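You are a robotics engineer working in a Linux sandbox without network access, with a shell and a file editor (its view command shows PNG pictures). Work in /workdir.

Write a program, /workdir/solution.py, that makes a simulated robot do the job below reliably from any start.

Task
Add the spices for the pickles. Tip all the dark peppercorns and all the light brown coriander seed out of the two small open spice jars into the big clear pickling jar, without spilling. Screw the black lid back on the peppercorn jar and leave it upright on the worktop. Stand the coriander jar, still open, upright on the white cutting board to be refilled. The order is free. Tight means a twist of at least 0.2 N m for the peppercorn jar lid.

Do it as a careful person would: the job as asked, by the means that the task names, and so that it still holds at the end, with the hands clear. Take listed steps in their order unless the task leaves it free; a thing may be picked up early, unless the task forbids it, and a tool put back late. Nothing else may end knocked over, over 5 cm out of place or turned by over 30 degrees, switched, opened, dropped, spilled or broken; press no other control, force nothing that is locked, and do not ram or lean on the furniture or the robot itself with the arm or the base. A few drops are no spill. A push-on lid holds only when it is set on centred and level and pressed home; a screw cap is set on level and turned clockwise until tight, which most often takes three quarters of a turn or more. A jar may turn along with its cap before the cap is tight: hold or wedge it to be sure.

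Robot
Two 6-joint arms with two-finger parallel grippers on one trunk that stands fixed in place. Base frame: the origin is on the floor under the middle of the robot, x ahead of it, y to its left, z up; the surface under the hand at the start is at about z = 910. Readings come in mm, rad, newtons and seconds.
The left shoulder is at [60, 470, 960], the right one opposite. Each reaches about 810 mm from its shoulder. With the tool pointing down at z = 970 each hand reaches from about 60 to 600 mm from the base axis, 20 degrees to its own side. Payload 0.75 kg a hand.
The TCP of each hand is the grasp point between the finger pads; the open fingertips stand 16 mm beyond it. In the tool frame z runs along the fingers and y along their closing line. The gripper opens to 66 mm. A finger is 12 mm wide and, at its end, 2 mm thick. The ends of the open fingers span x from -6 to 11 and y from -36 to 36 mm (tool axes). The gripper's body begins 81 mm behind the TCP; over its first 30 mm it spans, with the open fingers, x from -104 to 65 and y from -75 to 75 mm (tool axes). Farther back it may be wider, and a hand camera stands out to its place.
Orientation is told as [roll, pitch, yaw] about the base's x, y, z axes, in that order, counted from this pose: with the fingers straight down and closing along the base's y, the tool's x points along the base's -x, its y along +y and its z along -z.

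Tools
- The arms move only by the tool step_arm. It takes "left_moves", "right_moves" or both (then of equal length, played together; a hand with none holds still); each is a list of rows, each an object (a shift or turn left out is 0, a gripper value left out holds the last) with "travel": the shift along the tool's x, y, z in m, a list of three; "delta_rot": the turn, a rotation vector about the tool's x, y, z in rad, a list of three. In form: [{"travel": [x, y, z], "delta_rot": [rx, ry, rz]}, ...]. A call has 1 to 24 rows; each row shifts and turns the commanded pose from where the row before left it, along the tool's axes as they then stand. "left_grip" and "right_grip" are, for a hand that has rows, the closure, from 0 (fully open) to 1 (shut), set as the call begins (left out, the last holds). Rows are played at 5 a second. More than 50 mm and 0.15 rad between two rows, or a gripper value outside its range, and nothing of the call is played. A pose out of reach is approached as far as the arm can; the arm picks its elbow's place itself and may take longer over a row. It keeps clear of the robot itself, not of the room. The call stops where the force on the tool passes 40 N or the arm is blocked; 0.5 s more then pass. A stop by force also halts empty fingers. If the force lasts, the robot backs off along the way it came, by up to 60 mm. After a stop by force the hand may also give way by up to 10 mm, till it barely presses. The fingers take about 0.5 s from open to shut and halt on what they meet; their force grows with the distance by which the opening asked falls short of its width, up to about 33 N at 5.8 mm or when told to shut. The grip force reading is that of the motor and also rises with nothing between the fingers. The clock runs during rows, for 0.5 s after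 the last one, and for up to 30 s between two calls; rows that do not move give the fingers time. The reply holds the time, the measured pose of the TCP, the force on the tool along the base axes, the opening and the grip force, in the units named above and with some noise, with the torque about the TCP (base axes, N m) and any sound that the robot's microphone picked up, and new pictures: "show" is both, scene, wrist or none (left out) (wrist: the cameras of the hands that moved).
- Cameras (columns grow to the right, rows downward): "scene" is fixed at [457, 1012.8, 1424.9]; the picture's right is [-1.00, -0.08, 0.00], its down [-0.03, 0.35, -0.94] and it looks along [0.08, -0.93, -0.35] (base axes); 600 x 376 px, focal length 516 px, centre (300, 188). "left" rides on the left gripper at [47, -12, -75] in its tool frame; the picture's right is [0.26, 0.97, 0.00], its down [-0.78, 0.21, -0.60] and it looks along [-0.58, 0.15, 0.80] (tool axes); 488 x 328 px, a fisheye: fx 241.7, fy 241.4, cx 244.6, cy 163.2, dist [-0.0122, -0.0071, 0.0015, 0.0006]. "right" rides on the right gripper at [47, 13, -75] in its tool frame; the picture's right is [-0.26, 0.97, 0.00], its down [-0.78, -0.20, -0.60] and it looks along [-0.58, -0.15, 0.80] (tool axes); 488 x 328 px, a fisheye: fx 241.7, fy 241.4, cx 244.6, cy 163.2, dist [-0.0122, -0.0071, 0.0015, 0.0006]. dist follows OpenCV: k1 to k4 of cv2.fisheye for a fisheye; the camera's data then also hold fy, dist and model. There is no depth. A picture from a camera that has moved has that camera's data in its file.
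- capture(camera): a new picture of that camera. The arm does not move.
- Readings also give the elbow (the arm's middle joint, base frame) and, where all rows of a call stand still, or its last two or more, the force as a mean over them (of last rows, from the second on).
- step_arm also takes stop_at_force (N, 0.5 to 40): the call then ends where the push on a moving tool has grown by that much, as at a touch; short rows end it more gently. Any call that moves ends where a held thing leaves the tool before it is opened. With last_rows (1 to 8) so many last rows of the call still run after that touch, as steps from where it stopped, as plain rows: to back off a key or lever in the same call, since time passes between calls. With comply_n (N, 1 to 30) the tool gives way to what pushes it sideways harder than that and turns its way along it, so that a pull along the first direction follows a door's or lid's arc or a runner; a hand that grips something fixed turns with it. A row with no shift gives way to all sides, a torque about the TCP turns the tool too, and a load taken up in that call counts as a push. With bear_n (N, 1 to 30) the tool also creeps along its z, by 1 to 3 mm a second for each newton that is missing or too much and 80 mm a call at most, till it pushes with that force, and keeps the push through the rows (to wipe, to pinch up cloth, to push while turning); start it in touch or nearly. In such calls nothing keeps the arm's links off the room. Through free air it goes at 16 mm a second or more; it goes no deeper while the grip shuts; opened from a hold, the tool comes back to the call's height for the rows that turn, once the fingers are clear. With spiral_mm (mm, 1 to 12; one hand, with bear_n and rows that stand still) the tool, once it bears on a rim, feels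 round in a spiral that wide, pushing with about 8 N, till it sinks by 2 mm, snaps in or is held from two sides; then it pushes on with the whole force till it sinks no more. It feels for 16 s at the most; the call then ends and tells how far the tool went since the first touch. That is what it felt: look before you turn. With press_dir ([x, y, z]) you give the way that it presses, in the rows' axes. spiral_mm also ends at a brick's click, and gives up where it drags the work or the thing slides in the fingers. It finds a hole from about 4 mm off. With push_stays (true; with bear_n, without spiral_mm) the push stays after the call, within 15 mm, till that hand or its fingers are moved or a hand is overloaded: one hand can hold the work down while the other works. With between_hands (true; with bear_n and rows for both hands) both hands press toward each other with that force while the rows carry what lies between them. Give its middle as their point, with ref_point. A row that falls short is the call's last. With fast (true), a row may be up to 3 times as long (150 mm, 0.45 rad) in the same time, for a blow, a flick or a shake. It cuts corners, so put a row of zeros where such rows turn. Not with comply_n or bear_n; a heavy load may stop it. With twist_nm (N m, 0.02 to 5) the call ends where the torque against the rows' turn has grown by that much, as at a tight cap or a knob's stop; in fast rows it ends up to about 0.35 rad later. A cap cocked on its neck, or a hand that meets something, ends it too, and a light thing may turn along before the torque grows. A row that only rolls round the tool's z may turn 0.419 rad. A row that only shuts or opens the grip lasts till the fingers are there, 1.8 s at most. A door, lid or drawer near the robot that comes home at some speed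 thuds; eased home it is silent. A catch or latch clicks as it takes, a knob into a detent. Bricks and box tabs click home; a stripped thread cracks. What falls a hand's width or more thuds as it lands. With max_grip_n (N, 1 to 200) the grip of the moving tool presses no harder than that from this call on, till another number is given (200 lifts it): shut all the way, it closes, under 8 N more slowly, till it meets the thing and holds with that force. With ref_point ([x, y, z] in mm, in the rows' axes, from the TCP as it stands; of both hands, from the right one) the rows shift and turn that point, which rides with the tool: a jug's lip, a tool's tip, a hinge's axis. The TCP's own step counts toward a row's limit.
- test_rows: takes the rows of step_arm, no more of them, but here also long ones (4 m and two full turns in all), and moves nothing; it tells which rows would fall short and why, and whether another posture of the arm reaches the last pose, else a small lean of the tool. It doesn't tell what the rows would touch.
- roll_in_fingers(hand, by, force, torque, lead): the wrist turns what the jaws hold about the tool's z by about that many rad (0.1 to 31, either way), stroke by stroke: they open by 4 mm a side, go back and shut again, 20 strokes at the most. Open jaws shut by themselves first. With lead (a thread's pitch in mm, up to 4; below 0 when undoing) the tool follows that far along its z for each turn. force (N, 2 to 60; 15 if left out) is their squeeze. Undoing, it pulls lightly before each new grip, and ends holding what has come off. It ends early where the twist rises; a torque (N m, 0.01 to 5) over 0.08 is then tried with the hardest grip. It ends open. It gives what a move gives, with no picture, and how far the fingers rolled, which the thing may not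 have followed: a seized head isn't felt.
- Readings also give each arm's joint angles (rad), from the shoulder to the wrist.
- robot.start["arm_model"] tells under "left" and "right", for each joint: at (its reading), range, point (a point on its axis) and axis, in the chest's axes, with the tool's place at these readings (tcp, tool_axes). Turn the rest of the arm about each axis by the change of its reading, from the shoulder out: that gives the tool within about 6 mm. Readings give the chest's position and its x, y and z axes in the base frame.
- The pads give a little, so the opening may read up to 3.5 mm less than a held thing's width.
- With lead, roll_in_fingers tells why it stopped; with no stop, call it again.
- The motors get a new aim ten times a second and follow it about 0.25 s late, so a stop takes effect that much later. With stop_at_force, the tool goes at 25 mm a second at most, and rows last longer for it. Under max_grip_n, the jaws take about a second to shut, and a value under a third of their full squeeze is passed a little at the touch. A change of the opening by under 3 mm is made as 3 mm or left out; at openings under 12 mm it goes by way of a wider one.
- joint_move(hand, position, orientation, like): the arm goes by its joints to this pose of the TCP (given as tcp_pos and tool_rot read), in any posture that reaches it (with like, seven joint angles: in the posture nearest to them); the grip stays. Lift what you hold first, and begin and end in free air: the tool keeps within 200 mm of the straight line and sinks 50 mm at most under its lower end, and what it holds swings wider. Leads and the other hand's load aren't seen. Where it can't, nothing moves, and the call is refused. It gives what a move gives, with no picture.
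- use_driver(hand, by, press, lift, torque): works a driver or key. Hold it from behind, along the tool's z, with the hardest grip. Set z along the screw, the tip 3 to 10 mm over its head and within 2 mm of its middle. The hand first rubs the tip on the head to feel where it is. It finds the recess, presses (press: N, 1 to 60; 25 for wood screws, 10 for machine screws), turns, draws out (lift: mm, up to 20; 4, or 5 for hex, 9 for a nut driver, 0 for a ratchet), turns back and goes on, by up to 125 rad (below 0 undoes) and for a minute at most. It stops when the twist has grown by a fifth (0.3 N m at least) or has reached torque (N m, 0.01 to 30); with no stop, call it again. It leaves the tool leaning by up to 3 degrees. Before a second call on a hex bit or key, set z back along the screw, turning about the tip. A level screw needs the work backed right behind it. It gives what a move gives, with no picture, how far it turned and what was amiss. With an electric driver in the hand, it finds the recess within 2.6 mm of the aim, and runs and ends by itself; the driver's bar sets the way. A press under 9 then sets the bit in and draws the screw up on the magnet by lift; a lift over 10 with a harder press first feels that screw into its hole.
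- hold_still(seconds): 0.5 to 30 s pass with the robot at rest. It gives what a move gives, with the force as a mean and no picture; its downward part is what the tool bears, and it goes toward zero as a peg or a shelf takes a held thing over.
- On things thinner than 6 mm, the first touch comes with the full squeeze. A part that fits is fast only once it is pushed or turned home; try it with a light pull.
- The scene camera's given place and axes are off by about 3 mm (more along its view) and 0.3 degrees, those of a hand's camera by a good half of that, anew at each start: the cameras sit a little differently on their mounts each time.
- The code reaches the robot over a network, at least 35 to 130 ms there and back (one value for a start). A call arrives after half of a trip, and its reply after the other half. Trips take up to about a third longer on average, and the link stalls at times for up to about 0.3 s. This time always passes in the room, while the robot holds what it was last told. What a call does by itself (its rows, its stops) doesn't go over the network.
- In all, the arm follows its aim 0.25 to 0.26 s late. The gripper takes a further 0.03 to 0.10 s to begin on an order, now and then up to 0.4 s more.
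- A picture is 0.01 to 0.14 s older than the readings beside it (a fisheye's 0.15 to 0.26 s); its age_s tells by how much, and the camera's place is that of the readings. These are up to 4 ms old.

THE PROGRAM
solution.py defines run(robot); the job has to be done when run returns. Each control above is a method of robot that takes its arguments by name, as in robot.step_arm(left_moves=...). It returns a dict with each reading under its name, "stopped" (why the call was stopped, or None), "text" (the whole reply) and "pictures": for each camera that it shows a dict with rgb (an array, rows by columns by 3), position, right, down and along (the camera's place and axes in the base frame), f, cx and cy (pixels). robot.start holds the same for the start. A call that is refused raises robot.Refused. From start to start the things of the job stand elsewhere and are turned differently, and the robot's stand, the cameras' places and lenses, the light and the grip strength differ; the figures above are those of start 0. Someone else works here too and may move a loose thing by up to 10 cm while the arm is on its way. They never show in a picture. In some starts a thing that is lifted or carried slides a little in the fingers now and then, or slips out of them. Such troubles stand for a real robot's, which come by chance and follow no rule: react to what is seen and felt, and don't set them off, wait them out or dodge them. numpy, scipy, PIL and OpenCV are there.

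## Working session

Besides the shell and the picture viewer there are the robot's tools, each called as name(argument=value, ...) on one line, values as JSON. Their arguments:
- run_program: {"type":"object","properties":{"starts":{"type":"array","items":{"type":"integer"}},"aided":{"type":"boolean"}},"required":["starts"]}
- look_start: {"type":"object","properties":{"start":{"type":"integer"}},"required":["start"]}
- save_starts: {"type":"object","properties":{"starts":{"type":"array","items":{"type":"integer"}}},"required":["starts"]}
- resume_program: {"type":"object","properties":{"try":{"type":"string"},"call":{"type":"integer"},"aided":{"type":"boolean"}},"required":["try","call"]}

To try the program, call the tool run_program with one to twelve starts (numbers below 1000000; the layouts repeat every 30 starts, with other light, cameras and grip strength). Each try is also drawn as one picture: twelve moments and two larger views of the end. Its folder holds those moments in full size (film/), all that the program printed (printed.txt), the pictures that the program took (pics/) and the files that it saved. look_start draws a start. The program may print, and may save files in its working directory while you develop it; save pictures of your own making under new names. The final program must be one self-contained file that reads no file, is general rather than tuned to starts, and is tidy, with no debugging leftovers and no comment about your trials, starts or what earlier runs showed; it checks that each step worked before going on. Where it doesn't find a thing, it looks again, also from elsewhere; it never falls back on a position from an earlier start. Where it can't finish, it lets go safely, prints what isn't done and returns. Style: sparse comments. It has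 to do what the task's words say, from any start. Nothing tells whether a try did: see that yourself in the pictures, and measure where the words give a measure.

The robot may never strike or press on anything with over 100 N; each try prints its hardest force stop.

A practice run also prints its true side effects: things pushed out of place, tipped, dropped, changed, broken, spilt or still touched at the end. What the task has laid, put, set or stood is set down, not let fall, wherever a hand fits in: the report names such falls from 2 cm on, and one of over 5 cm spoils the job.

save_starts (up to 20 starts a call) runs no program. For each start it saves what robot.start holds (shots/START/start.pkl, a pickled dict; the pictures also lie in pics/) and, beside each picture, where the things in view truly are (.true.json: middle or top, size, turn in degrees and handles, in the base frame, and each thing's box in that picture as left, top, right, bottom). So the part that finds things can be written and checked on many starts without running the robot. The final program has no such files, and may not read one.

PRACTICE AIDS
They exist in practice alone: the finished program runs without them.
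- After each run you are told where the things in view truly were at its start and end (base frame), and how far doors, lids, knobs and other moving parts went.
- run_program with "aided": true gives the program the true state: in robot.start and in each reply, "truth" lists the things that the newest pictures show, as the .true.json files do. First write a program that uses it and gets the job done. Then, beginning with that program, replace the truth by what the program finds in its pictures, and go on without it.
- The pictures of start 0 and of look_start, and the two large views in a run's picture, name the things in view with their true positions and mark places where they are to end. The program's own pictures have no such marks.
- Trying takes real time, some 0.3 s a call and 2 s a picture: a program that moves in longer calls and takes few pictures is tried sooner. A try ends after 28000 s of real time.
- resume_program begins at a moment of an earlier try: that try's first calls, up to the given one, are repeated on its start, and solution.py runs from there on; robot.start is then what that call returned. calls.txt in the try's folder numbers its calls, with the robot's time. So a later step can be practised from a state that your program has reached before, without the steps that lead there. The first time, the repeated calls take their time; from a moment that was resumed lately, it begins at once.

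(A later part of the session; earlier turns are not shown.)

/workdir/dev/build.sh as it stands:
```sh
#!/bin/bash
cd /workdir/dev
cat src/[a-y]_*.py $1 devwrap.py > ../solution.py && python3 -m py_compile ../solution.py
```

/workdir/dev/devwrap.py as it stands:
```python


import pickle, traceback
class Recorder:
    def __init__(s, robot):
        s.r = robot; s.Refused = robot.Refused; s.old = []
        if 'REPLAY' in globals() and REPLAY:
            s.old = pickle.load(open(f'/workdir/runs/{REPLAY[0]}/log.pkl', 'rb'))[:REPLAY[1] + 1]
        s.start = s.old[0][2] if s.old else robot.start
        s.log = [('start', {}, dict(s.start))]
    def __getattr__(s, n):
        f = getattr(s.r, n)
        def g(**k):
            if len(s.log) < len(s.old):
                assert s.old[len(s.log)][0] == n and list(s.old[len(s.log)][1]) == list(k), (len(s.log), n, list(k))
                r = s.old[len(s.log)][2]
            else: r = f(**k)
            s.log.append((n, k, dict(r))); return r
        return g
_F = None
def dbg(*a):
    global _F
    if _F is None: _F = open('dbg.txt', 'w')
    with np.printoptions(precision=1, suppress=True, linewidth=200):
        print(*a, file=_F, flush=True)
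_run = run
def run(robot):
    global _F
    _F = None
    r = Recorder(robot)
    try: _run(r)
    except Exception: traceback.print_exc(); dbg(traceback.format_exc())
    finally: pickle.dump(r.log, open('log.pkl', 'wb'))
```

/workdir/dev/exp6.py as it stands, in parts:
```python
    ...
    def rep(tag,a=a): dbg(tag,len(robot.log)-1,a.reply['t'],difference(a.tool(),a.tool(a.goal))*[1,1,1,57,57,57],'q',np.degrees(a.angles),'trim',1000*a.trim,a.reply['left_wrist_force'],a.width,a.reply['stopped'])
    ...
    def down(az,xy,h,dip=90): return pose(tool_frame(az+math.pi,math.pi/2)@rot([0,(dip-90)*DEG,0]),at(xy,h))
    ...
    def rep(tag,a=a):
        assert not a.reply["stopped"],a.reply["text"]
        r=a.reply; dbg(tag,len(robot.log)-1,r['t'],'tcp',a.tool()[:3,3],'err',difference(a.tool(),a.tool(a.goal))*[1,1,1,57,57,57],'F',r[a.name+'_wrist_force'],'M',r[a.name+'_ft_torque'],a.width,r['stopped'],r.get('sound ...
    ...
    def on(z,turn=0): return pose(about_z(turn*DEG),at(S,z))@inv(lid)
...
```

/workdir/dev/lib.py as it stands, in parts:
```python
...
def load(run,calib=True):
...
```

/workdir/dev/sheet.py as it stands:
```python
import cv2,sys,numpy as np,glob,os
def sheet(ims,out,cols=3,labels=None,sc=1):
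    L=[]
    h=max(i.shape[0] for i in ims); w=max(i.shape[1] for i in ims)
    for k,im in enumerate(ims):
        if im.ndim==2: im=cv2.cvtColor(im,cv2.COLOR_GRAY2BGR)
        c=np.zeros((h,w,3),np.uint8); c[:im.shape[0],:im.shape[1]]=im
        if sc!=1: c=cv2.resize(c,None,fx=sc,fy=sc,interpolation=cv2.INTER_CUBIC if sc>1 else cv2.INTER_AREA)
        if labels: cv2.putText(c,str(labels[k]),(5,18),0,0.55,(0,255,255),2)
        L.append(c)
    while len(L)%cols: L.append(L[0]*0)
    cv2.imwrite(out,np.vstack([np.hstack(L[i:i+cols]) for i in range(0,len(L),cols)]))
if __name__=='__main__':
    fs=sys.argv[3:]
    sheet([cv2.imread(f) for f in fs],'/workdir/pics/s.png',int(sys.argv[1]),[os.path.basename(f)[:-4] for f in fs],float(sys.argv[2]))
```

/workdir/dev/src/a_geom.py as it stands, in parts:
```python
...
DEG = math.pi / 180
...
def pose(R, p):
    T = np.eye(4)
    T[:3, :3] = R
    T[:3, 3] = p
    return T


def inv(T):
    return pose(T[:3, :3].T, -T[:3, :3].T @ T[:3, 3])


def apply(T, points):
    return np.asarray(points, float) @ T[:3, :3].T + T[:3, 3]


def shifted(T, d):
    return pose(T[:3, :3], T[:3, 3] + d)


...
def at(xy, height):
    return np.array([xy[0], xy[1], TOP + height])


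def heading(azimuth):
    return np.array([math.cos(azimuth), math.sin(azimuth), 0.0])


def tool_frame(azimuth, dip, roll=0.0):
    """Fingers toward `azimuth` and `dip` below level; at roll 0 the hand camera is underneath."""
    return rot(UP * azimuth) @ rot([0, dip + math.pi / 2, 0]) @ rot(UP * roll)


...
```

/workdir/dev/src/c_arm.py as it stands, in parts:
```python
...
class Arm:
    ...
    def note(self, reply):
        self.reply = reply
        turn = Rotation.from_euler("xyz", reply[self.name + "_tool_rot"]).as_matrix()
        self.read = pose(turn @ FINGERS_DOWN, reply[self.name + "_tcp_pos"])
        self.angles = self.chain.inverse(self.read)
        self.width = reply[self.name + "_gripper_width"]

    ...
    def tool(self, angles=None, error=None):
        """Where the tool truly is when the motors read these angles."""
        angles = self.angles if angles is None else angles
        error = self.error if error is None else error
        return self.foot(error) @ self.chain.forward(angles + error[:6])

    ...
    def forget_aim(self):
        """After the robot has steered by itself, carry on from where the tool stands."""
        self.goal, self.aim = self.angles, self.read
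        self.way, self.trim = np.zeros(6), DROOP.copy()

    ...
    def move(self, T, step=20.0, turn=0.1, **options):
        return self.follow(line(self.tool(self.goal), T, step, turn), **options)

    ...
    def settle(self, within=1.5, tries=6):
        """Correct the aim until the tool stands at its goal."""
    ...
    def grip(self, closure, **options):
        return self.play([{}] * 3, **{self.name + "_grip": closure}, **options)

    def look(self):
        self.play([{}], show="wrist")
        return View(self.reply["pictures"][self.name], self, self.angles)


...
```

resume_program(try="010_start0", call=150, aided=true)

```text
start 0: the program ran to its end; ended at 329 s after 26 calls; force stops 0; side effects: pepper jar is still touched; pepper jar/cap is still touched; picture: runs/011_start0/film.png
truly, at the start (base frame, mm): peppercorn jar middle [492.0, 271.0, 956.0], turned 98.0 degrees; pickling jar middle [494.0, 95.0, 1005.0], turned -160.0 degrees; coriander jar middle [398.0, -175.0, 956.0], turned -99.0 degrees; peppercorn jar lid middle [380.0, 170.0, 917.0], turned -90.0 degrees; pickling cucumber middle [610.0, -287.0, 934.0], turned -132.0 degrees; top drawer middle [509.0, 478.0, 784.0], slid to 0.0 (shut 0.0, open 475.0); jar lid middle [650.0, 390.0, 916.0], turned -90.0 degrees
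truly, at the end (base frame, mm): peppercorn jar middle [315.0, 101.0, 956.0], turned 68.0 degrees; pickling jar middle [494.0, 95.0, 1005.0], turned -160.0 degrees; coriander jar middle [398.0, -175.0, 956.0], turned -99.0 degrees; peppercorn jar lid middle [314.0, 96.0, 1017.0], turned -89.0 degrees; coriander jar lid middle [355.0, -30.0, 917.0], turned -90.0 degrees; paper towel middle [663.0, -56.0, 910.0], its own corners [[561.0, 12.0, 910.0], [547.0, -97.0, 910.0], [765.0, -123.0, 910.0], [779.0, -14.0, 910.0]], 100% lying open; pickling cucumber middle [586.0, -189.0, 935.0], turned -112.0 degrees; paper towel roll middle [691.0, -81.0, 945.0], turned 177.0 degrees; pickling cucumber middle [617.0, -205.0, 934.0], turned -113.0 degrees; jar lid middle [650.0, 390.0, 916.0], turned -90.0 degrees
truly, parts that move: top drawer slides from 0 (shut) to 475 (open) mm: 0 at the start, 0 to 0 on the way, 0 at the end; second drawer slides from 0 (shut) to 475 (open) mm: 0 at the start, 0 to 0 on the way, 0 at the end
```

```bash
cd /workdir; tail -n +46 runs/011_start0/dbg.txt | cut -c1-330; python3 - <<'EOF'
import pickle
L=pickle.load(open('/workdir/runs/011_start0/log.pkl','rb'))
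for k in range(150,len(L)): print(k,L[k][2]['t'],list(L[k][1]),[l[:260] for l in L[k][2]['text'].split('\n') if ':' not in l or 'short' in l or 'clear' in l])
EOF
python3 dev/sheet.py 3 1 $(ls runs/011_start0/pics/*.png | sed -n '1,5p;14p')
```

```text
160 154 305.8 tcp [ 313.2  102.9 1089.2] err [ 1.1  0.5  0.7  0.3 -0.2 -0. ] F [4.6, -7.7, 1.9] M [0.17, 0.11, 0.06] 39.1 None None [([315.0, 101.0, 956.0], 68.0, 0), ([315.0, 100.0, 1078.0], -90.0, 0)]
102 159 310.5 tcp [ 311.6  103.  1031. ] err [-0.5  0.6  0.5  0.   0.1  0. ] F [-5.0, 11.2, -3.6] M [-0.32, -0.04, -0.05] 39.1 None None [([315.0, 102.0, 957.0], 68.0, 0), ([314.0, 100.0, 1020.0], -90.0, 0)]
98 161 313.6 tcp [ 312.   101.1 1030.3] err [-0.1 -1.3  3.8 -1.  -0.1  0.2] F [7.2, -7.0, 15.6] M [-0.29, 0.96, -0.25] 39.1 None None [([315.0, 101.0, 956.0], 68.0, 0), ([314.0, 99.0, 1019.0], -90.0, 1)]
[ 315.    99.4 1011.8]
95 163 315.7 tcp [ 311.9  100.9 1030. ] err [-0.2 -1.5  6.5 -1.3 -0.2  0.3] F [5.1, -7.0, 17.4] M [-0.28, 1.05, -0.21] 39.1 None None [([315.0, 101.0, 956.0], 68.0, 0), ([314.0, 98.0, 1019.0], -90.0, 1)]
[ 314.9   99.1 1011.5]
92 165 317.8 tcp [ 312.2  100.3 1030. ] err [ 0.1 -2.1  9.5 -1.5 -0.3  0.4] F [5.8, -4.6, 19.1] M [-0.35, 1.1, -0.22] 39.1 None None [([315.0, 101.0, 956.0], 68.0, 0), ([314.0, 98.0, 1019.0], -90.0, 2)]
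[ 315.2   98.5 1011.5]
89 167 319.9 tcp [ 311.8  100.2 1029.6] err [-0.2 -2.2 12.1 -2.1 -0.3  0.6] F [5.5, -5.3, 19.4] M [-0.4, 1.25, -0.21] 39.1 None None [([315.0, 101.0, 956.0], 68.0, 0), ([314.0, 98.0, 1019.0], -90.0, 2)]
[ 314.9   98.2 1011.2]
86 169 322.0 tcp [ 311.9  100.  1029. ] err [-0.2 -2.4 14.5 -2.5 -0.5  0.7] F [5.5, -4.2, 23.3] M [-0.53, 1.39, -0.28] 39.1 None None [([315.0, 101.0, 956.0], 68.0, 0), ([314.0, 97.0, 1018.0], -89.0, 3)]
[ 315.    97.8 1010.6]
83 171 324.1 tcp [ 312.2   99.5 1028.8] err [ 0.1 -2.9 17.3 -2.9 -0.6  0.7] F [5.7, -4.7, 25.8] M [-0.7, 1.57, -0.37] 39.1 None None [([315.0, 101.0, 956.0], 68.0, 0), ([314.0, 96.0, 1018.0], -89.0, 3)]
[ 315.3   97.2 1010.4]
80 173 326.2 tcp [ 312.2   99.2 1028.5] err [ 0.2 -3.1 20.  -3.3 -0.7  0.9] F [6.3, -5.4, 28.3] M [-0.78, 1.67, -0.42] 39.1 None None [([315.0, 101.0, 956.0], 68.0, 0), ([314.0, 96.0, 1018.0], -89.0, 3)]
[ 315.4   96.8 1010.1]
76 175 328.5 tcp [ 312.2   98.7 1027.6] err [ 0.1 -3.7 23.1 -3.9 -0.8  1.2] F [6.3, -3.3, 29.4] M [-0.74, 1.76, -0.4] 39.1 None None [([315.0, 101.0, 956.0], 68.0, 0), ([314.0, 96.0, 1017.0], -89.0, 4)]
[ 315.4   96.1 1009.3]
150 290.1 ['left_moves'] []
151 304.3 ['left_moves'] []
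152 305.0 ['left_moves'] []
153 305.8 ['left_moves', 'show'] []
154 306.5 ['right_moves', 'show'] []
155 308.3 ['left_moves'] []
156 309.0 ['left_moves'] []
157 309.8 ['left_moves'] []
158 310.5 ['left_moves', 'show'] []
159 311.3 ['right_moves', 'show'] []
160 312.9 ['left_moves'] []
161 313.6 ['left_moves', 'show'] []
162 314.9 ['left_moves'] []
163 315.7 ['left_moves', 'show'] []
164 317.1 ['left_moves'] []
165 317.8 ['left_moves', 'show'] []
166 319.1 ['left_moves'] []
167 319.9 ['left_moves', 'show'] []
168 321.2 ['left_moves'] []
169 322.0 ['left_moves', 'show'] []
170 323.4 ['left_moves'] []
171 324.1 ['left_moves', 'show'] []
172 325.5 ['left_moves'] []
173 326.2 ['left_moves', 'show'] []
174 327.8 ['left_moves'] []
175 328.5 ['left_moves', 'show'] []
176 329.2 ['right_moves', 'show'] []
```

View /workdir/pics/s.png

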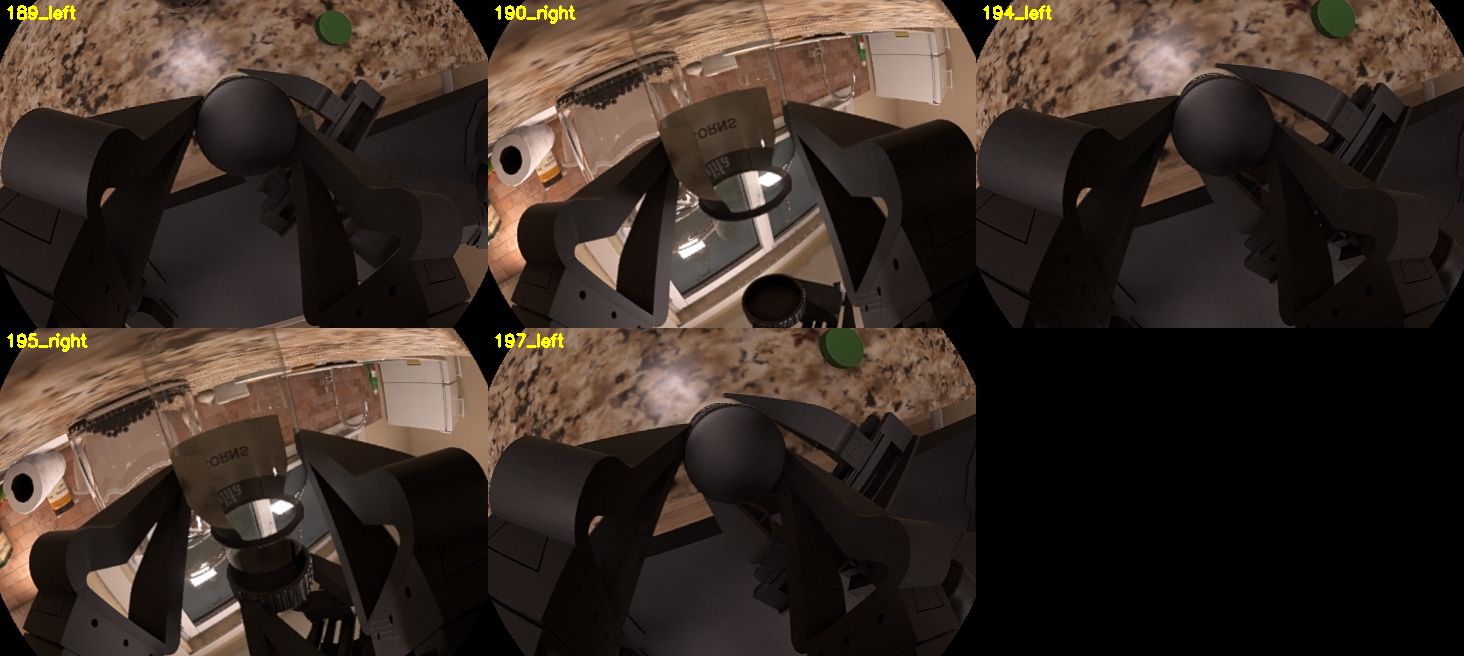

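```bash
cd /workdir/dev; head -n -6 exp6.py > exp7.py; tail -2 exp7.py | cut -c1-200
cat >> exp7.py <<'EOF'
    a.move(shifted(K,-60*K[:3,2])); a.move(shifted(K,-60*K[:3,2]+[0,0,90]))
    L2=np.array([370,240.]); K2=shifted(K,np.r_[L2-Ld[:2],0]); a.move(shifted(K2,[0,0,100])); a.move(shifted(K2,[0,0,8])); a.settle(); a.move(shifted(K2,[0,0,-1]),step=3); a.grip(0); a.move(shifted(K2,[0,0,60])); a.look(); rep('lid down')
    L2=[np.array(t['centre']) for t in a.reply['truth'] if t['name']=='peppercorn jar lid'][0]
    b.grip(0); b.move(hp); H=pose(tool_frame(bz,5*DEG),at(S,63)); H=shifted(H,-4*H[:3,2]); hp=shifted(H,-60*heading(bz)+[0,0,5])
    b.move(hp); b.settle(); b.move(H,step=10); b.settle(); rep('b in',b); b.grip(1); b.look(); rep('b grip',b)
    K=down(90*DEG,L2,19); a.move(shifted(K,[0,0,190])); a.move(down(0,L2,209)); K=down(0,L2,19)
    a.move(shifted(K,[0,0,60])); a.settle(); a.look(); a.move(K,step=8); a.settle(); a.grip(1); a.look(); rep('grip2')
    lid=inv(a.tool())@pose(np.eye(3),at(L2,0)); a.move(shifted(K,[0,0,150]))
    S=[np.array(t['centre']) for t in b.reply['truth'] if t['name']=='peppercorn jar'][0]
    a.move(on(150,90)); a.move(on(150,180));
    a.move(on(102,180),step=10); a.settle(1.0); a.look(); b.look(); rep('102')
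    for z in (95,92,89,86,83,80,76):
        a.move(on(z,180),step=1); b.look(); a.note(b.reply); rep(z); dbg(apply(a.tool()@lid,[0,0,0]))
    a.look()
REPLAY=('010_start0',150)
EOF
sed -i 's/K=down(90\*DEG,L2,19); a.move(shifted(K,\[0,0,190\])); a.move(down(0,L2,209)); K=down(0,L2,19)/K=down(0,L2,19); a.move(shifted(K,[0,0,100]))/' exp7.py
./build.sh exp7.py
```

```text
    lid=inv(a.tool())@pose(np.eye(3),at(Ld,0)); S=np.array([315,101.])
    def on(z,turn=0): return pose(about_z(turn*DEG),at(S,z))@inv(lid)
```

resume_program(try="010_start0", call=150, aided=true)

```text
start 0: the program ran to its end; ended at 363 s after 48 calls; force stops 0; side effects: pepper jar is still touched; pepper jar/cap is still touched; picture: runs/012_start0/film.png
truly, at the start (base frame, mm): peppercorn jar middle [492.0, 271.0, 956.0], turned 98.0 degrees; pickling jar middle [494.0, 95.0, 1005.0], turned -160.0 degrees; coriander jar middle [398.0, -175.0, 956.0], turned -99.0 degrees; peppercorn jar lid middle [380.0, 170.0, 917.0], turned -90.0 degrees; pickling cucumber middle [610.0, -287.0, 934.0], turned -132.0 degrees; top drawer middle [509.0, 478.0, 784.0], slid to 0.0 (shut 0.0, open 475.0); jar lid middle [650.0, 390.0, 916.0], turned -90.0 degrees
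truly, at the end (base frame, mm): peppercorn jar middle [315.0, 102.0, 956.0], turned 68.0 degrees; pickling jar middle [494.0, 95.0, 1005.0], turned -160.0 degrees; coriander jar middle [398.0, -175.0, 956.0], turned -99.0 degrees; peppercorn jar lid middle [311.0, 105.0, 1010.0], turned 91.0 degrees; coriander jar lid middle [355.0, -30.0, 917.0], turned -90.0 degrees; paper towel middle [663.0, -56.0, 910.0], its own corners [[561.0, 12.0, 910.0], [547.0, -97.0, 910.0], [765.0, -123.0, 910.0], [779.0, -14.0, 910.0]], 100% lying open; pickling cucumber middle [586.0, -189.0, 935.0], turned -112.0 degrees; paper towel roll middle [691.0, -81.0, 945.0], turned 177.0 degrees; pickling cucumber middle [617.0, -205.0, 934.0], turned -113.0 degrees; jar lid middle [650.0, 390.0, 916.0], turned -90.0 degrees
truly, parts that move: top drawer slides from 0 (shut) to 475 (open) mm: 0 at the start, 0 to 0 on the way, 0 at the end; second drawer slides from 0 (shut) to 475 (open) mm: 0 at the start, 0 to 0 on the way, 0 at the end
```

```bash
cd /workdir; tail -n +46 runs/012_start0/dbg.txt | cut -c1-330; python3 dev/sheet.py 3 1 $(ls runs/012_start0/pics/*.png | sed -n '3,7p;13p')
```

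```text
lid down 158 312.4 tcp [366.5 241.2 988.5] err [-0.9 -0.5 -0.5  0.1  0.3  0.3] F [1.5, -1.0, -8.1] M [-0.2, -0.38, -0.01] 66.0 None None [([315.0, 101.0, 956.0], 68.0, 0), ([370.0, 239.0, 917.0], -89.0, 0)]
b in 166 321.2 tcp [312.1  99.7 973.6] err [0.3 1.1 0.3 0.2 0.  0. ] F [1.0, 1.8, 4.3] M [0.06, -0.22, -0.05] 65.7 None None 
b grip 168 323.2 tcp [312.4  99.4 972.7] err [ 0.6  0.8 -0.7 -0.   0.2 -0.1] F [-1.2, -4.0, 3.8] M [0.13, -0.09, -0.03] 46.2 None None [([315.0, 102.0, 957.0], 68.0, 0), ([370.0, 239.0, 917.0], -89.0, 0)]
grip2 176 332.8 tcp [371.5 237.3 929. ] err [ 1.5 -1.7 -0.   0.2 -0.6  0.5] F [-8.1, 5.4, 0.3] M [-0.02, -0.12, -0.01] 39.1 None None [([315.0, 102.0, 957.0], 68.0, 0), ([371.0, 237.0, 918.0], -89.0, 0)]
102 183 345.6 tcp [ 313.8  104.6 1030.7] err [ 0.3  1.  -0.3 -0.1 -0.2  0.2] F [10.9, -16.3, 3.8] M [0.17, 0.26, 0.02] 39.1 None None [([314.0, 102.0, 957.0], 68.0, 0), ([310.0, 105.0, 1020.0], 91.0, 0)]
95 185 349.2 tcp [ 314.5  104.5 1026.5] err [ 1.   0.9  2.5 -0.4 -0.5  0.2] F [9.4, -13.8, 4.8] M [0.24, 0.32, -0.03] 39.1 None None [([314.0, 102.0, 957.0], 68.0, 0), ([311.0, 104.0, 1016.0], 91.0, 1)]
[ 316.2  102.7 1007.5]
92 187 351.1 tcp [ 314.4  104.4 1023.8] err [ 0.9  0.8  2.8 -0.4 -0.5  0.1] F [9.1, -12.5, 4.2] M [0.31, 0.29, 0.01] 39.1 None None [([314.0, 102.0, 957.0], 68.0, 0), ([311.0, 104.0, 1013.0], 91.0, 1)]
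[ 316.1  102.6 1004.8]
89 189 353.2 tcp [ 314.6  104.6 1021.2] err [ 1.1  1.   3.2 -0.5 -0.5  0.1] F [10.3, -15.0, 6.3] M [0.29, 0.28, -0.01] 39.1 None None [([314.0, 102.0, 957.0], 68.0, 0), ([311.0, 105.0, 1010.0], 91.0, 1)]
[ 316.3  102.8 1002.2]
86 191 355.3 tcp [ 314.5  105.  1021.1] err [ 1.   1.4  6.1 -0.8 -0.8 -0. ] F [10.3, -15.3, 8.7] M [0.27, 0.23, 0.01] 39.1 None None [([314.0, 102.0, 956.0], 68.0, 0), ([311.0, 105.0, 1010.0], 91.0, 1)]
[ 316.3  103.1 1002.1]
83 193 357.4 tcp [ 314.6  105.  1021. ] err [ 1.1  1.4  9.  -1.  -0.8  0.1] F [8.8, -12.5, 9.2] M [0.33, 0.25, -0.01] 39.1 None None [([314.0, 102.0, 956.0], 68.0, 0), ([311.0, 105.0, 1010.0], 91.0, 1)]
[ 316.4  103.  1002. ]
80 195 359.5 tcp [ 314.8  104.9 1020.8] err [ 1.3  1.3 11.8 -1.3 -1.1  0. ] F [8.3, -11.0, 11.4] M [0.37, 0.2, -0.04] 39.1 None None [([314.0, 102.0, 956.0], 68.0, 0), ([311.0, 105.0, 1010.0], 91.0, 2)]
[ 316.7  102.8 1001.9]
76 197 361.8 tcp [ 314.9  104.9 1020.7] err [ 1.4  1.3 15.7 -1.8 -1.4  0.1] F [8.6, -11.7, 15.3] M [0.34, 0.15, -0.01] 39.1 None None [([315.0, 102.0, 956.0], 68.0, 0), ([311.0, 105.0, 1010.0], 91.0, 2)]
[ 316.9  102.7 1001.8]
```

View /workdir/pics/s.png

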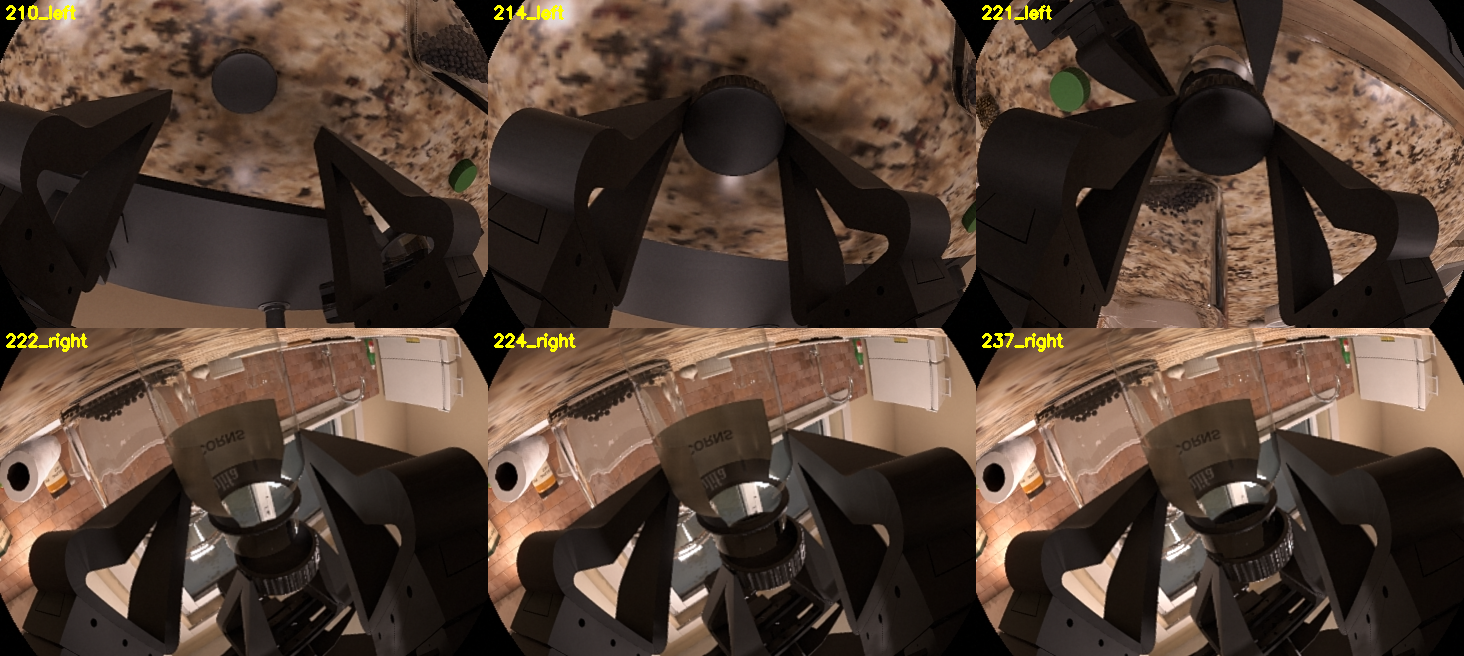

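```bash
cd /workdir/dev; head -n -4 exp7.py > exp8.py; tail -1 exp8.py | cut -c1-200
cat >> exp8.py <<'EOF'
    def raw(tag,r):
        a.note(r); a.forget_aim(); dbg('>>',tag,[l for l in r['text'].split('\n') if not l.startswith(('left_','right_','chest','t:'))])
        a.note(robot.step_arm(left_moves=[{}],right_moves=[{}],show='wrist')); rep(tag); dbg('   roll',np.degrees(a.angles[5]))
    a.move(on(94,180),step=2)
    raw('spiral',robot.step_arm(left_moves=[{}]*4,bear_n=8,spiral_mm=8))
    for k in range(6):
        raw('turn',robot.step_arm(left_moves=[{'delta_rot':[0,0,0.1]}]*5,bear_n=8,twist_nm=0.3))
REPLAY=('012_start0',184)
EOF
./build.sh exp8.py
```

```text
    a.move(on(102,180),step=10); a.settle(1.0); a.look(); b.look(); rep('102')
```

resume_program(try="012_start0", call=184, aided=true)

```text
start 0: the program ran to its end; ended at 385 s after 14 calls; force stops 0; side effects: pepper jar is still touched; pepper jar/cap is still touched; picture: runs/013_start0/film.png
truly, at the start (base frame, mm): peppercorn jar middle [492.0, 271.0, 956.0], turned 98.0 degrees; pickling jar middle [494.0, 95.0, 1005.0], turned -160.0 degrees; coriander jar middle [398.0, -175.0, 956.0], turned -99.0 degrees; peppercorn jar lid middle [380.0, 170.0, 917.0], turned -90.0 degrees; pickling cucumber middle [610.0, -287.0, 934.0], turned -132.0 degrees; top drawer middle [509.0, 478.0, 784.0], slid to 0.0 (shut 0.0, open 475.0); jar lid middle [650.0, 390.0, 916.0], turned -90.0 degrees
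truly, at the end (base frame, mm): peppercorn jar middle [316.0, 99.0, 957.0], turned 66.0 degrees; pickling jar middle [494.0, 95.0, 1005.0], turned -160.0 degrees; coriander jar middle [398.0, -175.0, 956.0], turned -99.0 degrees; peppercorn jar lid middle [316.0, 99.0, 1001.0], turned -81.0 degrees; coriander jar lid middle [355.0, -30.0, 917.0], turned -90.0 degrees; paper towel middle [663.0, -56.0, 910.0], its own corners [[561.0, 12.0, 910.0], [547.0, -97.0, 910.0], [765.0, -123.0, 910.0], [779.0, -14.0, 910.0]], 100% lying open; pickling cucumber middle [586.0, -189.0, 935.0], turned -112.0 degrees; paper towel roll middle [691.0, -81.0, 945.0], turned 177.0 degrees; pickling cucumber middle [617.0, -205.0, 934.0], turned -113.0 degrees; jar lid middle [650.0, 390.0, 916.0], turned -90.0 degrees
truly, parts that move: top drawer slides from 0 (shut) to 475 (open) mm: 0 at the start, 0 to 0 on the way, 0 at the end; second drawer slides from 0 (shut) to 475 (open) mm: 0 at the start, 0 to 0 on the way, 0 at the end
```

```bash
cd /workdir; tail -n +51 runs/013_start0/dbg.txt | cut -c1-630; python3 dev/sheet.py 2 1.5 $(ls runs/013_start0/pics/*.png | tail -2)
```

```text
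>> spiral ["left joints allow a turn about the tool's z of: [4.014, -1.92]", 'the left tool went since the first touch: [1.7, -3.3, -7.5]', 'stopped in row 4 (left hand): it sank and bears again, or is held from two sides; the commanded pose is now the measured one']
spiral 186 371.3 tcp [ 316.7  101.5 1013.5] err [0.1 0.  0.1 0.  0.  0. ] F [-3.1, 3.7, -3.0] M [-0.2, -0.13, 0.02] 39.1 None None [([314.0, 101.0, 957.0], 68.0, 1), ([313.0, 101.0, 1003.0], 91.0, 5)]
   roll -57.74552798738301
>> turn ["left joints allow a turn about the tool's z of: [3.491, -2.443]"]
turn 188 373.6 tcp [ 317.1  100.7 1013.5] err [-0.  -0.   0.  -0.  -0.  -0.1] F [3.9, -5.0, 13.4] M [0.44, 0.54, -0.03] 39.1 None None [([314.0, 101.0, 957.0], 67.0, 1), ([314.0, 101.0, 1003.0], 63.0, 4)]
   roll -29.382714061966094
>> turn ["left joints allow a turn about the tool's z of: [2.967, -2.967]"]
turn 190 375.9 tcp [ 316.7  100.1 1012.2] err [ 0.1 -0.1  0.   0.  -0.1 -0.1] F [5.4, -6.0, 17.5] M [0.4, 0.69, 0.05] 39.1 None None [([314.0, 101.0, 956.0], 67.0, 0), ([314.0, 101.0, 1002.0], 35.0, 0)]
   roll -1.091120478772871
>> turn ["left joints allow a turn about the tool's z of: [2.443, -3.491]"]
turn 192 378.2 tcp [ 315.3   99.2 1011.9] err [ 0.  -0.   0.   0.  -0.1 -0.2] F [5.1, -7.3, 18.4] M [0.4, 0.8, 0.03] 39.1 None None [([314.0, 100.0, 957.0], 66.0, 1), ([313.0, 100.0, 1002.0], 6.0, 1)]
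   roll 27.83746288167742
>> turn ["left joints allow a turn about the tool's z of: [1.92, -4.014]"]
turn 194 380.6 tcp [ 314.4   99.5 1011.1] err [-0.1 -0.   0.  -0.  -0.1 -0.1] F [5.0, -7.5, 16.7] M [0.56, 0.83, 0.05] 39.4 None None [([314.0, 100.0, 957.0], 66.0, 2), ([313.0, 100.0, 1002.0], -23.0, 2)]
   roll 56.41971383031501
>> turn ["left joints allow a turn about the tool's z of: [1.571, -4.538]"]
turn 196 382.9 tcp [ 314.8   99.7 1010.3] err [ 0.2 -0.  -0.1 -0.  -0.1 -0.1] F [3.8, -5.6, 18.2] M [0.81, 0.73, 0.09] 39.7 None None [([315.0, 100.0, 957.0], 66.0, 2), ([314.0, 100.0, 1001.0], -52.0, 2)]
   roll 84.98944415694828
>> turn ["left joints allow a turn about the tool's z of: [1.047, -5.061]"]
turn 198 385.2 tcp [ 315.9   99.7 1009.5] err [ 0.1  0.  -0.1  0.   0.  -0.1] F [3.7, -5.6, 18.0] M [0.72, 0.47, 0.07] 39.7 None None [([316.0, 99.0, 957.0], 66.0, 0), ([316.0, 99.0, 1001.0], -81.0, 1)]
   roll 113.62191761606888
```

View /workdir/pics/s.png

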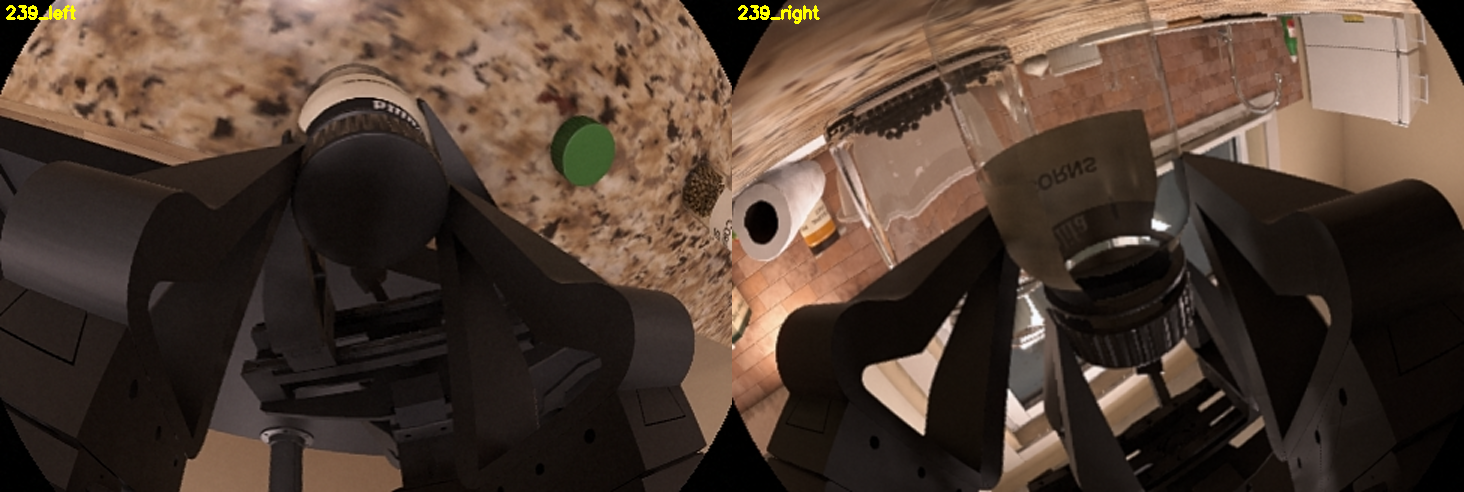

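```bash
cd /workdir/dev; head -n -1 exp8.py > exp9.py
cat >> exp9.py <<'EOF'
    for k in range(2):
        raw('back',robot.step_arm(left_moves=[{}]*3+[{'delta_rot':[0,0,-0.3]}]*10,left_grip=0.2))
        raw('grip',robot.step_arm(left_moves=[{}]*3,left_grip=1))
        for j in range(6):
            r=robot.step_arm(left_moves=[{'delta_rot':[0,0,0.1]}]*5,bear_n=3,twist_nm=0.35); raw('turn',r); dbg(r['left_ft_torque'][2],r['right_ft_torque'][2],r['left_tool_rot'][2])
            if r['stopped']: break
        if r['stopped']: break
    raw('roll',robot.roll_in_fingers(hand='left',by=3,torque=0.4,lead=3))
    b.grip(0); b.look(); rep('free',b)
REPLAY=('013_start0',198)
EOF
./build.sh exp9.py
```

```text
(no output)
```

resume_program(try="013_start0", call=198, aided=true)

```text
start 0: the program ran to its end; ended at 446 s after 36 calls; force stops 0; side effects: pepper jar tipped; pepper jar/cap is still touched; picture: runs/014_start0/film.png
truly, at the start (base frame, mm): peppercorn jar middle [492.0, 271.0, 956.0], turned 98.0 degrees; pickling jar middle [494.0, 95.0, 1005.0], turned -160.0 degrees; coriander jar middle [398.0, -175.0, 956.0], turned -99.0 degrees; peppercorn jar lid middle [380.0, 170.0, 917.0], turned -90.0 degrees; pickling cucumber middle [610.0, -287.0, 934.0], turned -132.0 degrees; top drawer middle [509.0, 478.0, 784.0], slid to 0.0 (shut 0.0, open 475.0); jar lid middle [650.0, 390.0, 916.0], turned -90.0 degrees
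truly, at the end (base frame, mm): peppercorn jar middle [297.0, 70.0, 957.0], turned 64.0 degrees; pickling jar middle [494.0, 95.0, 1005.0], turned -160.0 degrees; coriander jar middle [398.0, -175.0, 956.0], turned -99.0 degrees; peppercorn jar lid middle [275.0, 49.0, 987.0], turned 134.0 degrees; coriander jar lid middle [355.0, -30.0, 917.0], turned -90.0 degrees; paper towel middle [663.0, -56.0, 910.0], its own corners [[561.0, 12.0, 910.0], [547.0, -97.0, 910.0], [765.0, -123.0, 910.0], [779.0, -14.0, 910.0]], 100% lying open; pickling cucumber middle [586.0, -189.0, 935.0], turned -112.0 degrees; paper towel roll middle [691.0, -81.0, 945.0], turned 177.0 degrees; pickling cucumber middle [617.0, -205.0, 934.0], turned -113.0 degrees; jar lid middle [650.0, 390.0, 916.0], turned -90.0 degrees
truly, parts that move: top drawer slides from 0 (shut) to 475 (open) mm: 0 at the start, 0 to 0 on the way, 0 at the end
```

```bash
cd /workdir; tail -n +72 runs/014_start0/dbg.txt | grep -v '^   roll' | cut -c1-530; python3 dev/sheet.py 3 1 $(ls runs/014_start0/pics/*.png | tail -5) runs/014_start0/film/11*
```

```text
>> back ["left joints allow a turn about the tool's z of: [4.014, -1.92]"]
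back 200 403.6 tcp [ 317.   100.9 1002. ] err [-0.   0.  -0.  -0.   0.1  0.5] F [-4.0, 8.7, -0.7] M [-0.14, -0.02, 0.01] 52.7 None None [([315.0, 100.0, 957.0], 66.0, 0), ([315.0, 99.0, 1001.0], -81.0, 0)]
>> grip ["left joints allow a turn about the tool's z of: [4.014, -1.92]"]
grip 202 405.7 tcp [ 316.6  100.6 1002. ] err [0. 0. 0. 0. 0. 0.] F [-3.0, 3.2, 2.9] M [-0.03, -0.24, 0.02] 38.8 None None [([314.0, 100.0, 957.0], 66.0, 0), ([315.0, 100.0, 1001.0], -81.0, 0)]
>> turn ["left joints allow a turn about the tool's z of: [3.491, -2.443]"]
turn 204 408.0 tcp [ 316.2  100.  1001.5] err [-0.1  0.   0.1  0.   0.  -0.1] F [-4.0, 6.6, 0.0] M [-0.65, -0.16, 0.1] 38.8 None None [([314.0, 100.0, 957.0], 66.0, 1), ([314.0, 99.0, 1000.0], -109.0, 1)]
0.1 0.02 -0.427
>> turn ["left joints allow a turn about the tool's z of: [2.967, -2.967]"]
turn 206 410.4 tcp [ 316.8   99.1 1001.1] err [ 0.1 -0.  -0.  -0.1 -0.1 -0.1] F [3.9, -6.3, 19.5] M [0.27, 0.54, 0.08] 38.8 None None [([315.0, 100.0, 957.0], 66.0, 1), ([315.0, 99.0, 1000.0], -137.0, 1)]
0.07 0.26 -0.927
>> turn ["left joints allow a turn about the tool's z of: [2.443, -3.491]"]
turn 208 412.6 tcp [ 315.2   99.3 1000.9] err [ 0.  -0.   0.   0.  -0.1 -0.1] F [0.6, -0.9, 13.5] M [0.4, 0.58, 0.01] 38.4 None None [([314.0, 100.0, 957.0], 66.0, 3), ([313.0, 99.0, 1000.0], -165.0, 3)]
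0.05 0.12 -1.427
>> turn ["left joints allow a turn about the tool's z of: [1.92, -4.014]"]
turn 210 415.0 tcp [ 314.1   98.8 1000.4] err [-0.  -0.   0.  -0.  -0.1 -0.3] F [-1.5, 0.1, 12.7] M [0.53, 0.66, 0.21] 38.4 None None [([314.0, 99.0, 957.0], 65.0, 4), ([312.0, 98.0, 1000.0], 167.0, 4)]
0.18 -0.24 -1.921
>> turn ["left joints allow a turn about the tool's z of: [1.571, -4.538]"]
turn 212 417.3 tcp [ 312.5   96.8 1000.5] err [ 0.1 -0.1 -0.1  0.   0.  -0.1] F [-6.6, 3.6, 6.8] M [0.11, 0.49, 0.54] 38.8 None None [([314.0, 97.0, 958.0], 57.0, 6), ([310.0, 96.0, 1000.0], 140.0, 6)]
0.59 -0.6 -2.402
>> turn ["left joints allow a turn about the tool's z of: [1.047, -5.061]"]
turn 214 420.0 tcp [ 312.2   95.7 1000.3] err [ 0.1 -0.  -0.1  0.  -0.1 -0.5] F [-1.2, -3.1, 10.2] M [0.39, 0.39, 0.33] 38.4 None None [([311.0, 94.0, 958.0], 45.0, 7), ([306.0, 95.0, 1000.0], 120.0, 7)]
0.32 -0.54 -2.915
>> back ["left joints allow a turn about the tool's z of: [4.014, -1.92]"]
back 216 424.2 tcp [331.2 125.2 996.2] err [-0.1  0.1  0.  -0.  -0.   0.5] F [2.0, 26.2, 17.3] M [0.25, 0.22, -0.72] 46.8 None None [([348.0, 70.0, 957.0], 40.0, 3), ([350.0, 70.0, 1000.0], 116.0, 3)]
>> grip ["left joints allow a turn about the tool's z of: [4.014, -1.92]"]
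grip 218 426.3 tcp [317.5 109.2 995.1] err [ 0.   0.   0.1  0.  -0.   0. ] F [-9.2, 19.0, 5.1] M [-0.15, 0.08, -0.1] 0.0 None None [([333.0, 79.0, 957.0], 42.0, 3), ([335.0, 80.0, 1000.0], 118.0, 3)]
>> turn ["left joints allow a turn about the tool's z of: [3.491, -2.443]"]
turn 220 428.6 tcp [321.8 110.6 995.2] err [ 0.2 -0.1  0.  -0.  -0.  -0.3] F [-0.8, 12.1, 13.8] M [0.19, 0.07, 0.02] 0.0 None None [([333.0, 79.0, 957.0], 42.0, 2), ([333.0, 77.0, 999.0], 118.0, 2)]
0.08 0.73 -0.417
>> turn ["left joints allow a turn about the tool's z of: [2.967, -2.967]"]
turn 222 430.9 tcp [322.3 110.1 995.6] err [-0.  -0.1 -0.  -0.1 -0.1 -0.3] F [-1.7, 11.5, 11.2] M [0.03, 0.36, -0.07] 0.0 None None [([329.0, 79.0, 957.0], 47.0, 4), ([327.0, 77.0, 1000.0], 123.0, 4)]
-0.04 0.24 -0.921
>> turn ["left joints allow a turn about the tool's z of: [2.443, -3.491]"]
turn 224 433.2 tcp [321.9 108.4 996. ] err [-0.  -0.1  0.1 -0.1 -0.  -0.1] F [-2.8, 14.0, 8.8] M [-0.27, 0.03, 0.02] 0.0 None None [([325.0, 81.0, 958.0], 50.0, 6), ([322.0, 78.0, 1000.0], 126.0, 6)]
-0.02 0.04 -1.419
>> turn ["left joints allow a turn about the tool's z of: [1.92, -4.014]"]
turn 226 435.5 tcp [325.8 109.9 996. ] err [ 0.  -0.   0.1  0.1 -0.  -0.2] F [-0.8, 11.5, 10.9] M [-0.09, -0.1, 0.07] 0.0 None None [([324.0, 82.0, 958.0], 51.0, 8), ([319.0, 78.0, 1000.0], 127.0, 8)]
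0.09 0.31 -1.911
>> turn ["left joints allow a turn about the tool's z of: [1.571, -4.538]"]
turn 228 438.6 tcp [329.8 111.6 996.5] err [-0.  -0.2 -0.  -0.1 -0.1 -0.1] F [5.4, 9.8, 11.9] M [0.15, 0.36, 0.07] 0.0 None None [([320.0, 83.0, 959.0], 52.0, 10), ([314.0, 79.0, 1001.0], 127.0, 10)]
0.14 0.29 -2.406
>> turn ["left joints allow a turn about the tool's z of: [1.047, -5.061]"]
turn 230 441.1 tcp [328.4 109.2 996.8] err [-0.3 -0.2  0.1 -0.  -0.   0. ] F [3.0, 10.7, 9.1] M [-0.44, -0.11, -0.07] 0.0 None None [([315.0, 86.0, 959.0], 56.0, 16), ([305.0, 79.0, 1000.0], 131.0, 16)]
-0.06 0.06 -2.918
>> roll ['fingers rolled: 0.0', 'strokes: 0', 'stopped: the jaws are shut, and hold nothing']
roll 232 443.9 tcp [326.7 108.8 997.1] err [-0.3 -0.2 -0.  -0.   0.1  0. ] F [4.3, 4.8, 9.8] M [-0.32, -0.11, -0.07] 0.0 None None [([314.0, 86.0, 959.0], 57.0, 17), ([303.0, 79.0, 1000.0], 131.0, 17)]
free 234 446.0 tcp [314.1  98.1 974.7] err [ 2.3 -0.5  1.3 -0.  -0.3 -0.2] F [-0.1, -1.3, 0.3] M [0.09, -0.17, -0.39] 65.7 None None [([297.0, 70.0, 957.0], 64.0, 45), ([275.0, 49.0, 987.0], 134.0, 45)]
```

View /workdir/pics/s.png

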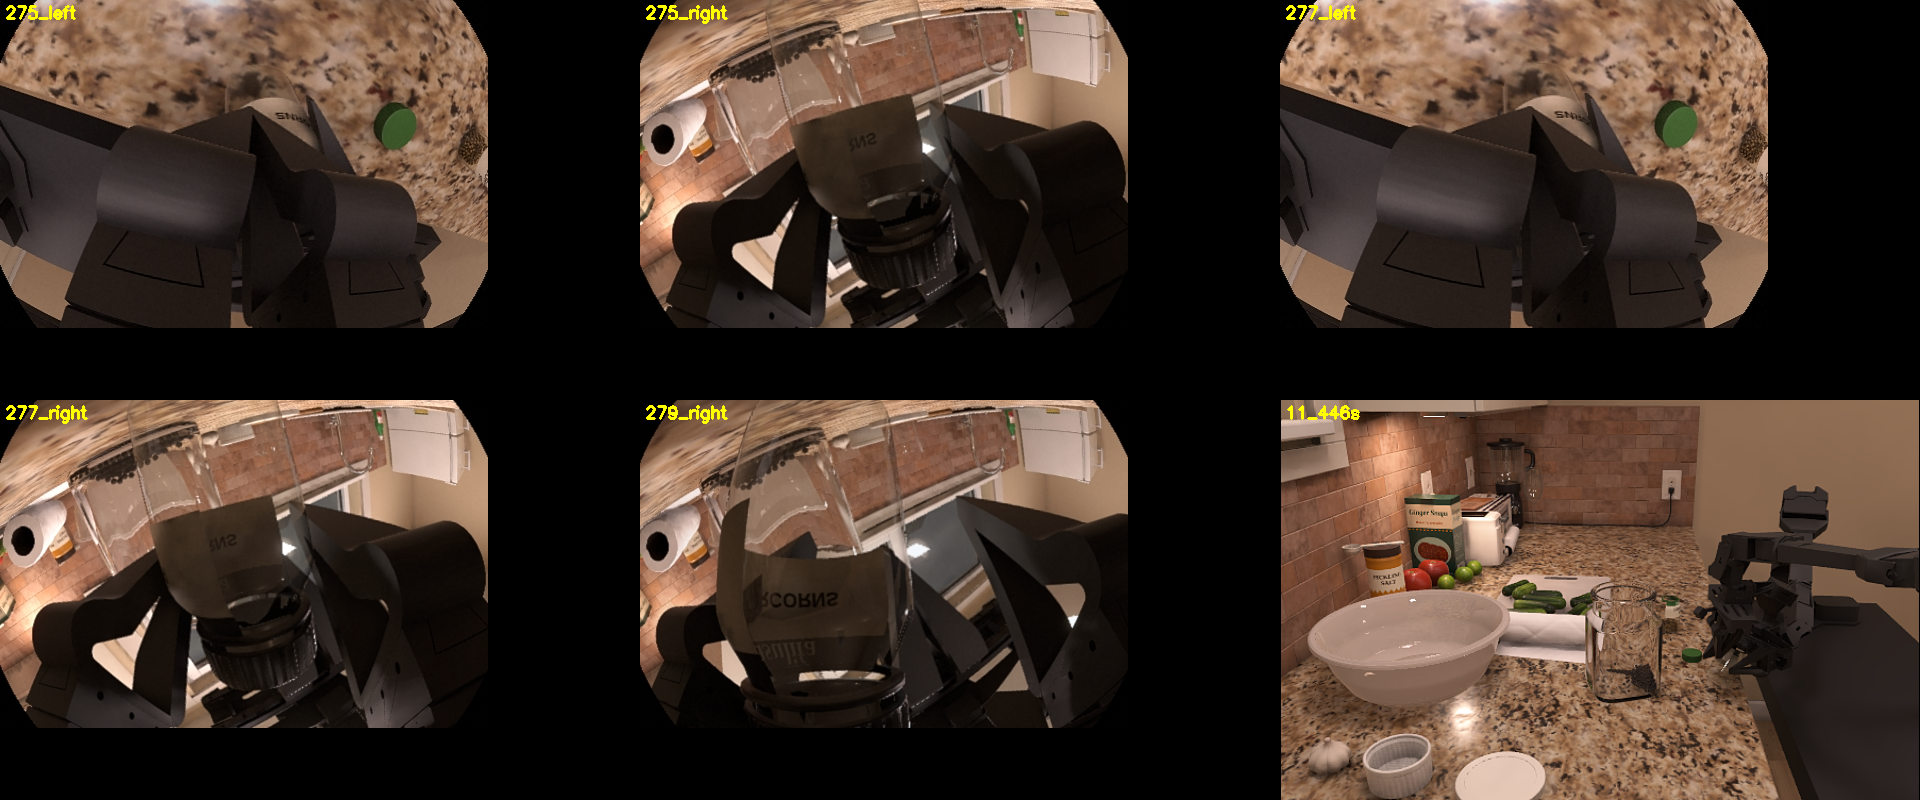

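```bash
cd /workdir
cd dev; python3 - <<'EOF'
exec(open('lib.py').read())
L,arms,V=load('006_start0')
sheet([v.rgb[...,::-1] for v in V[:18]],'/workdir/pics/s.png',4,list(range(18)),0.8)
EOF
```

```text
(no output)
```

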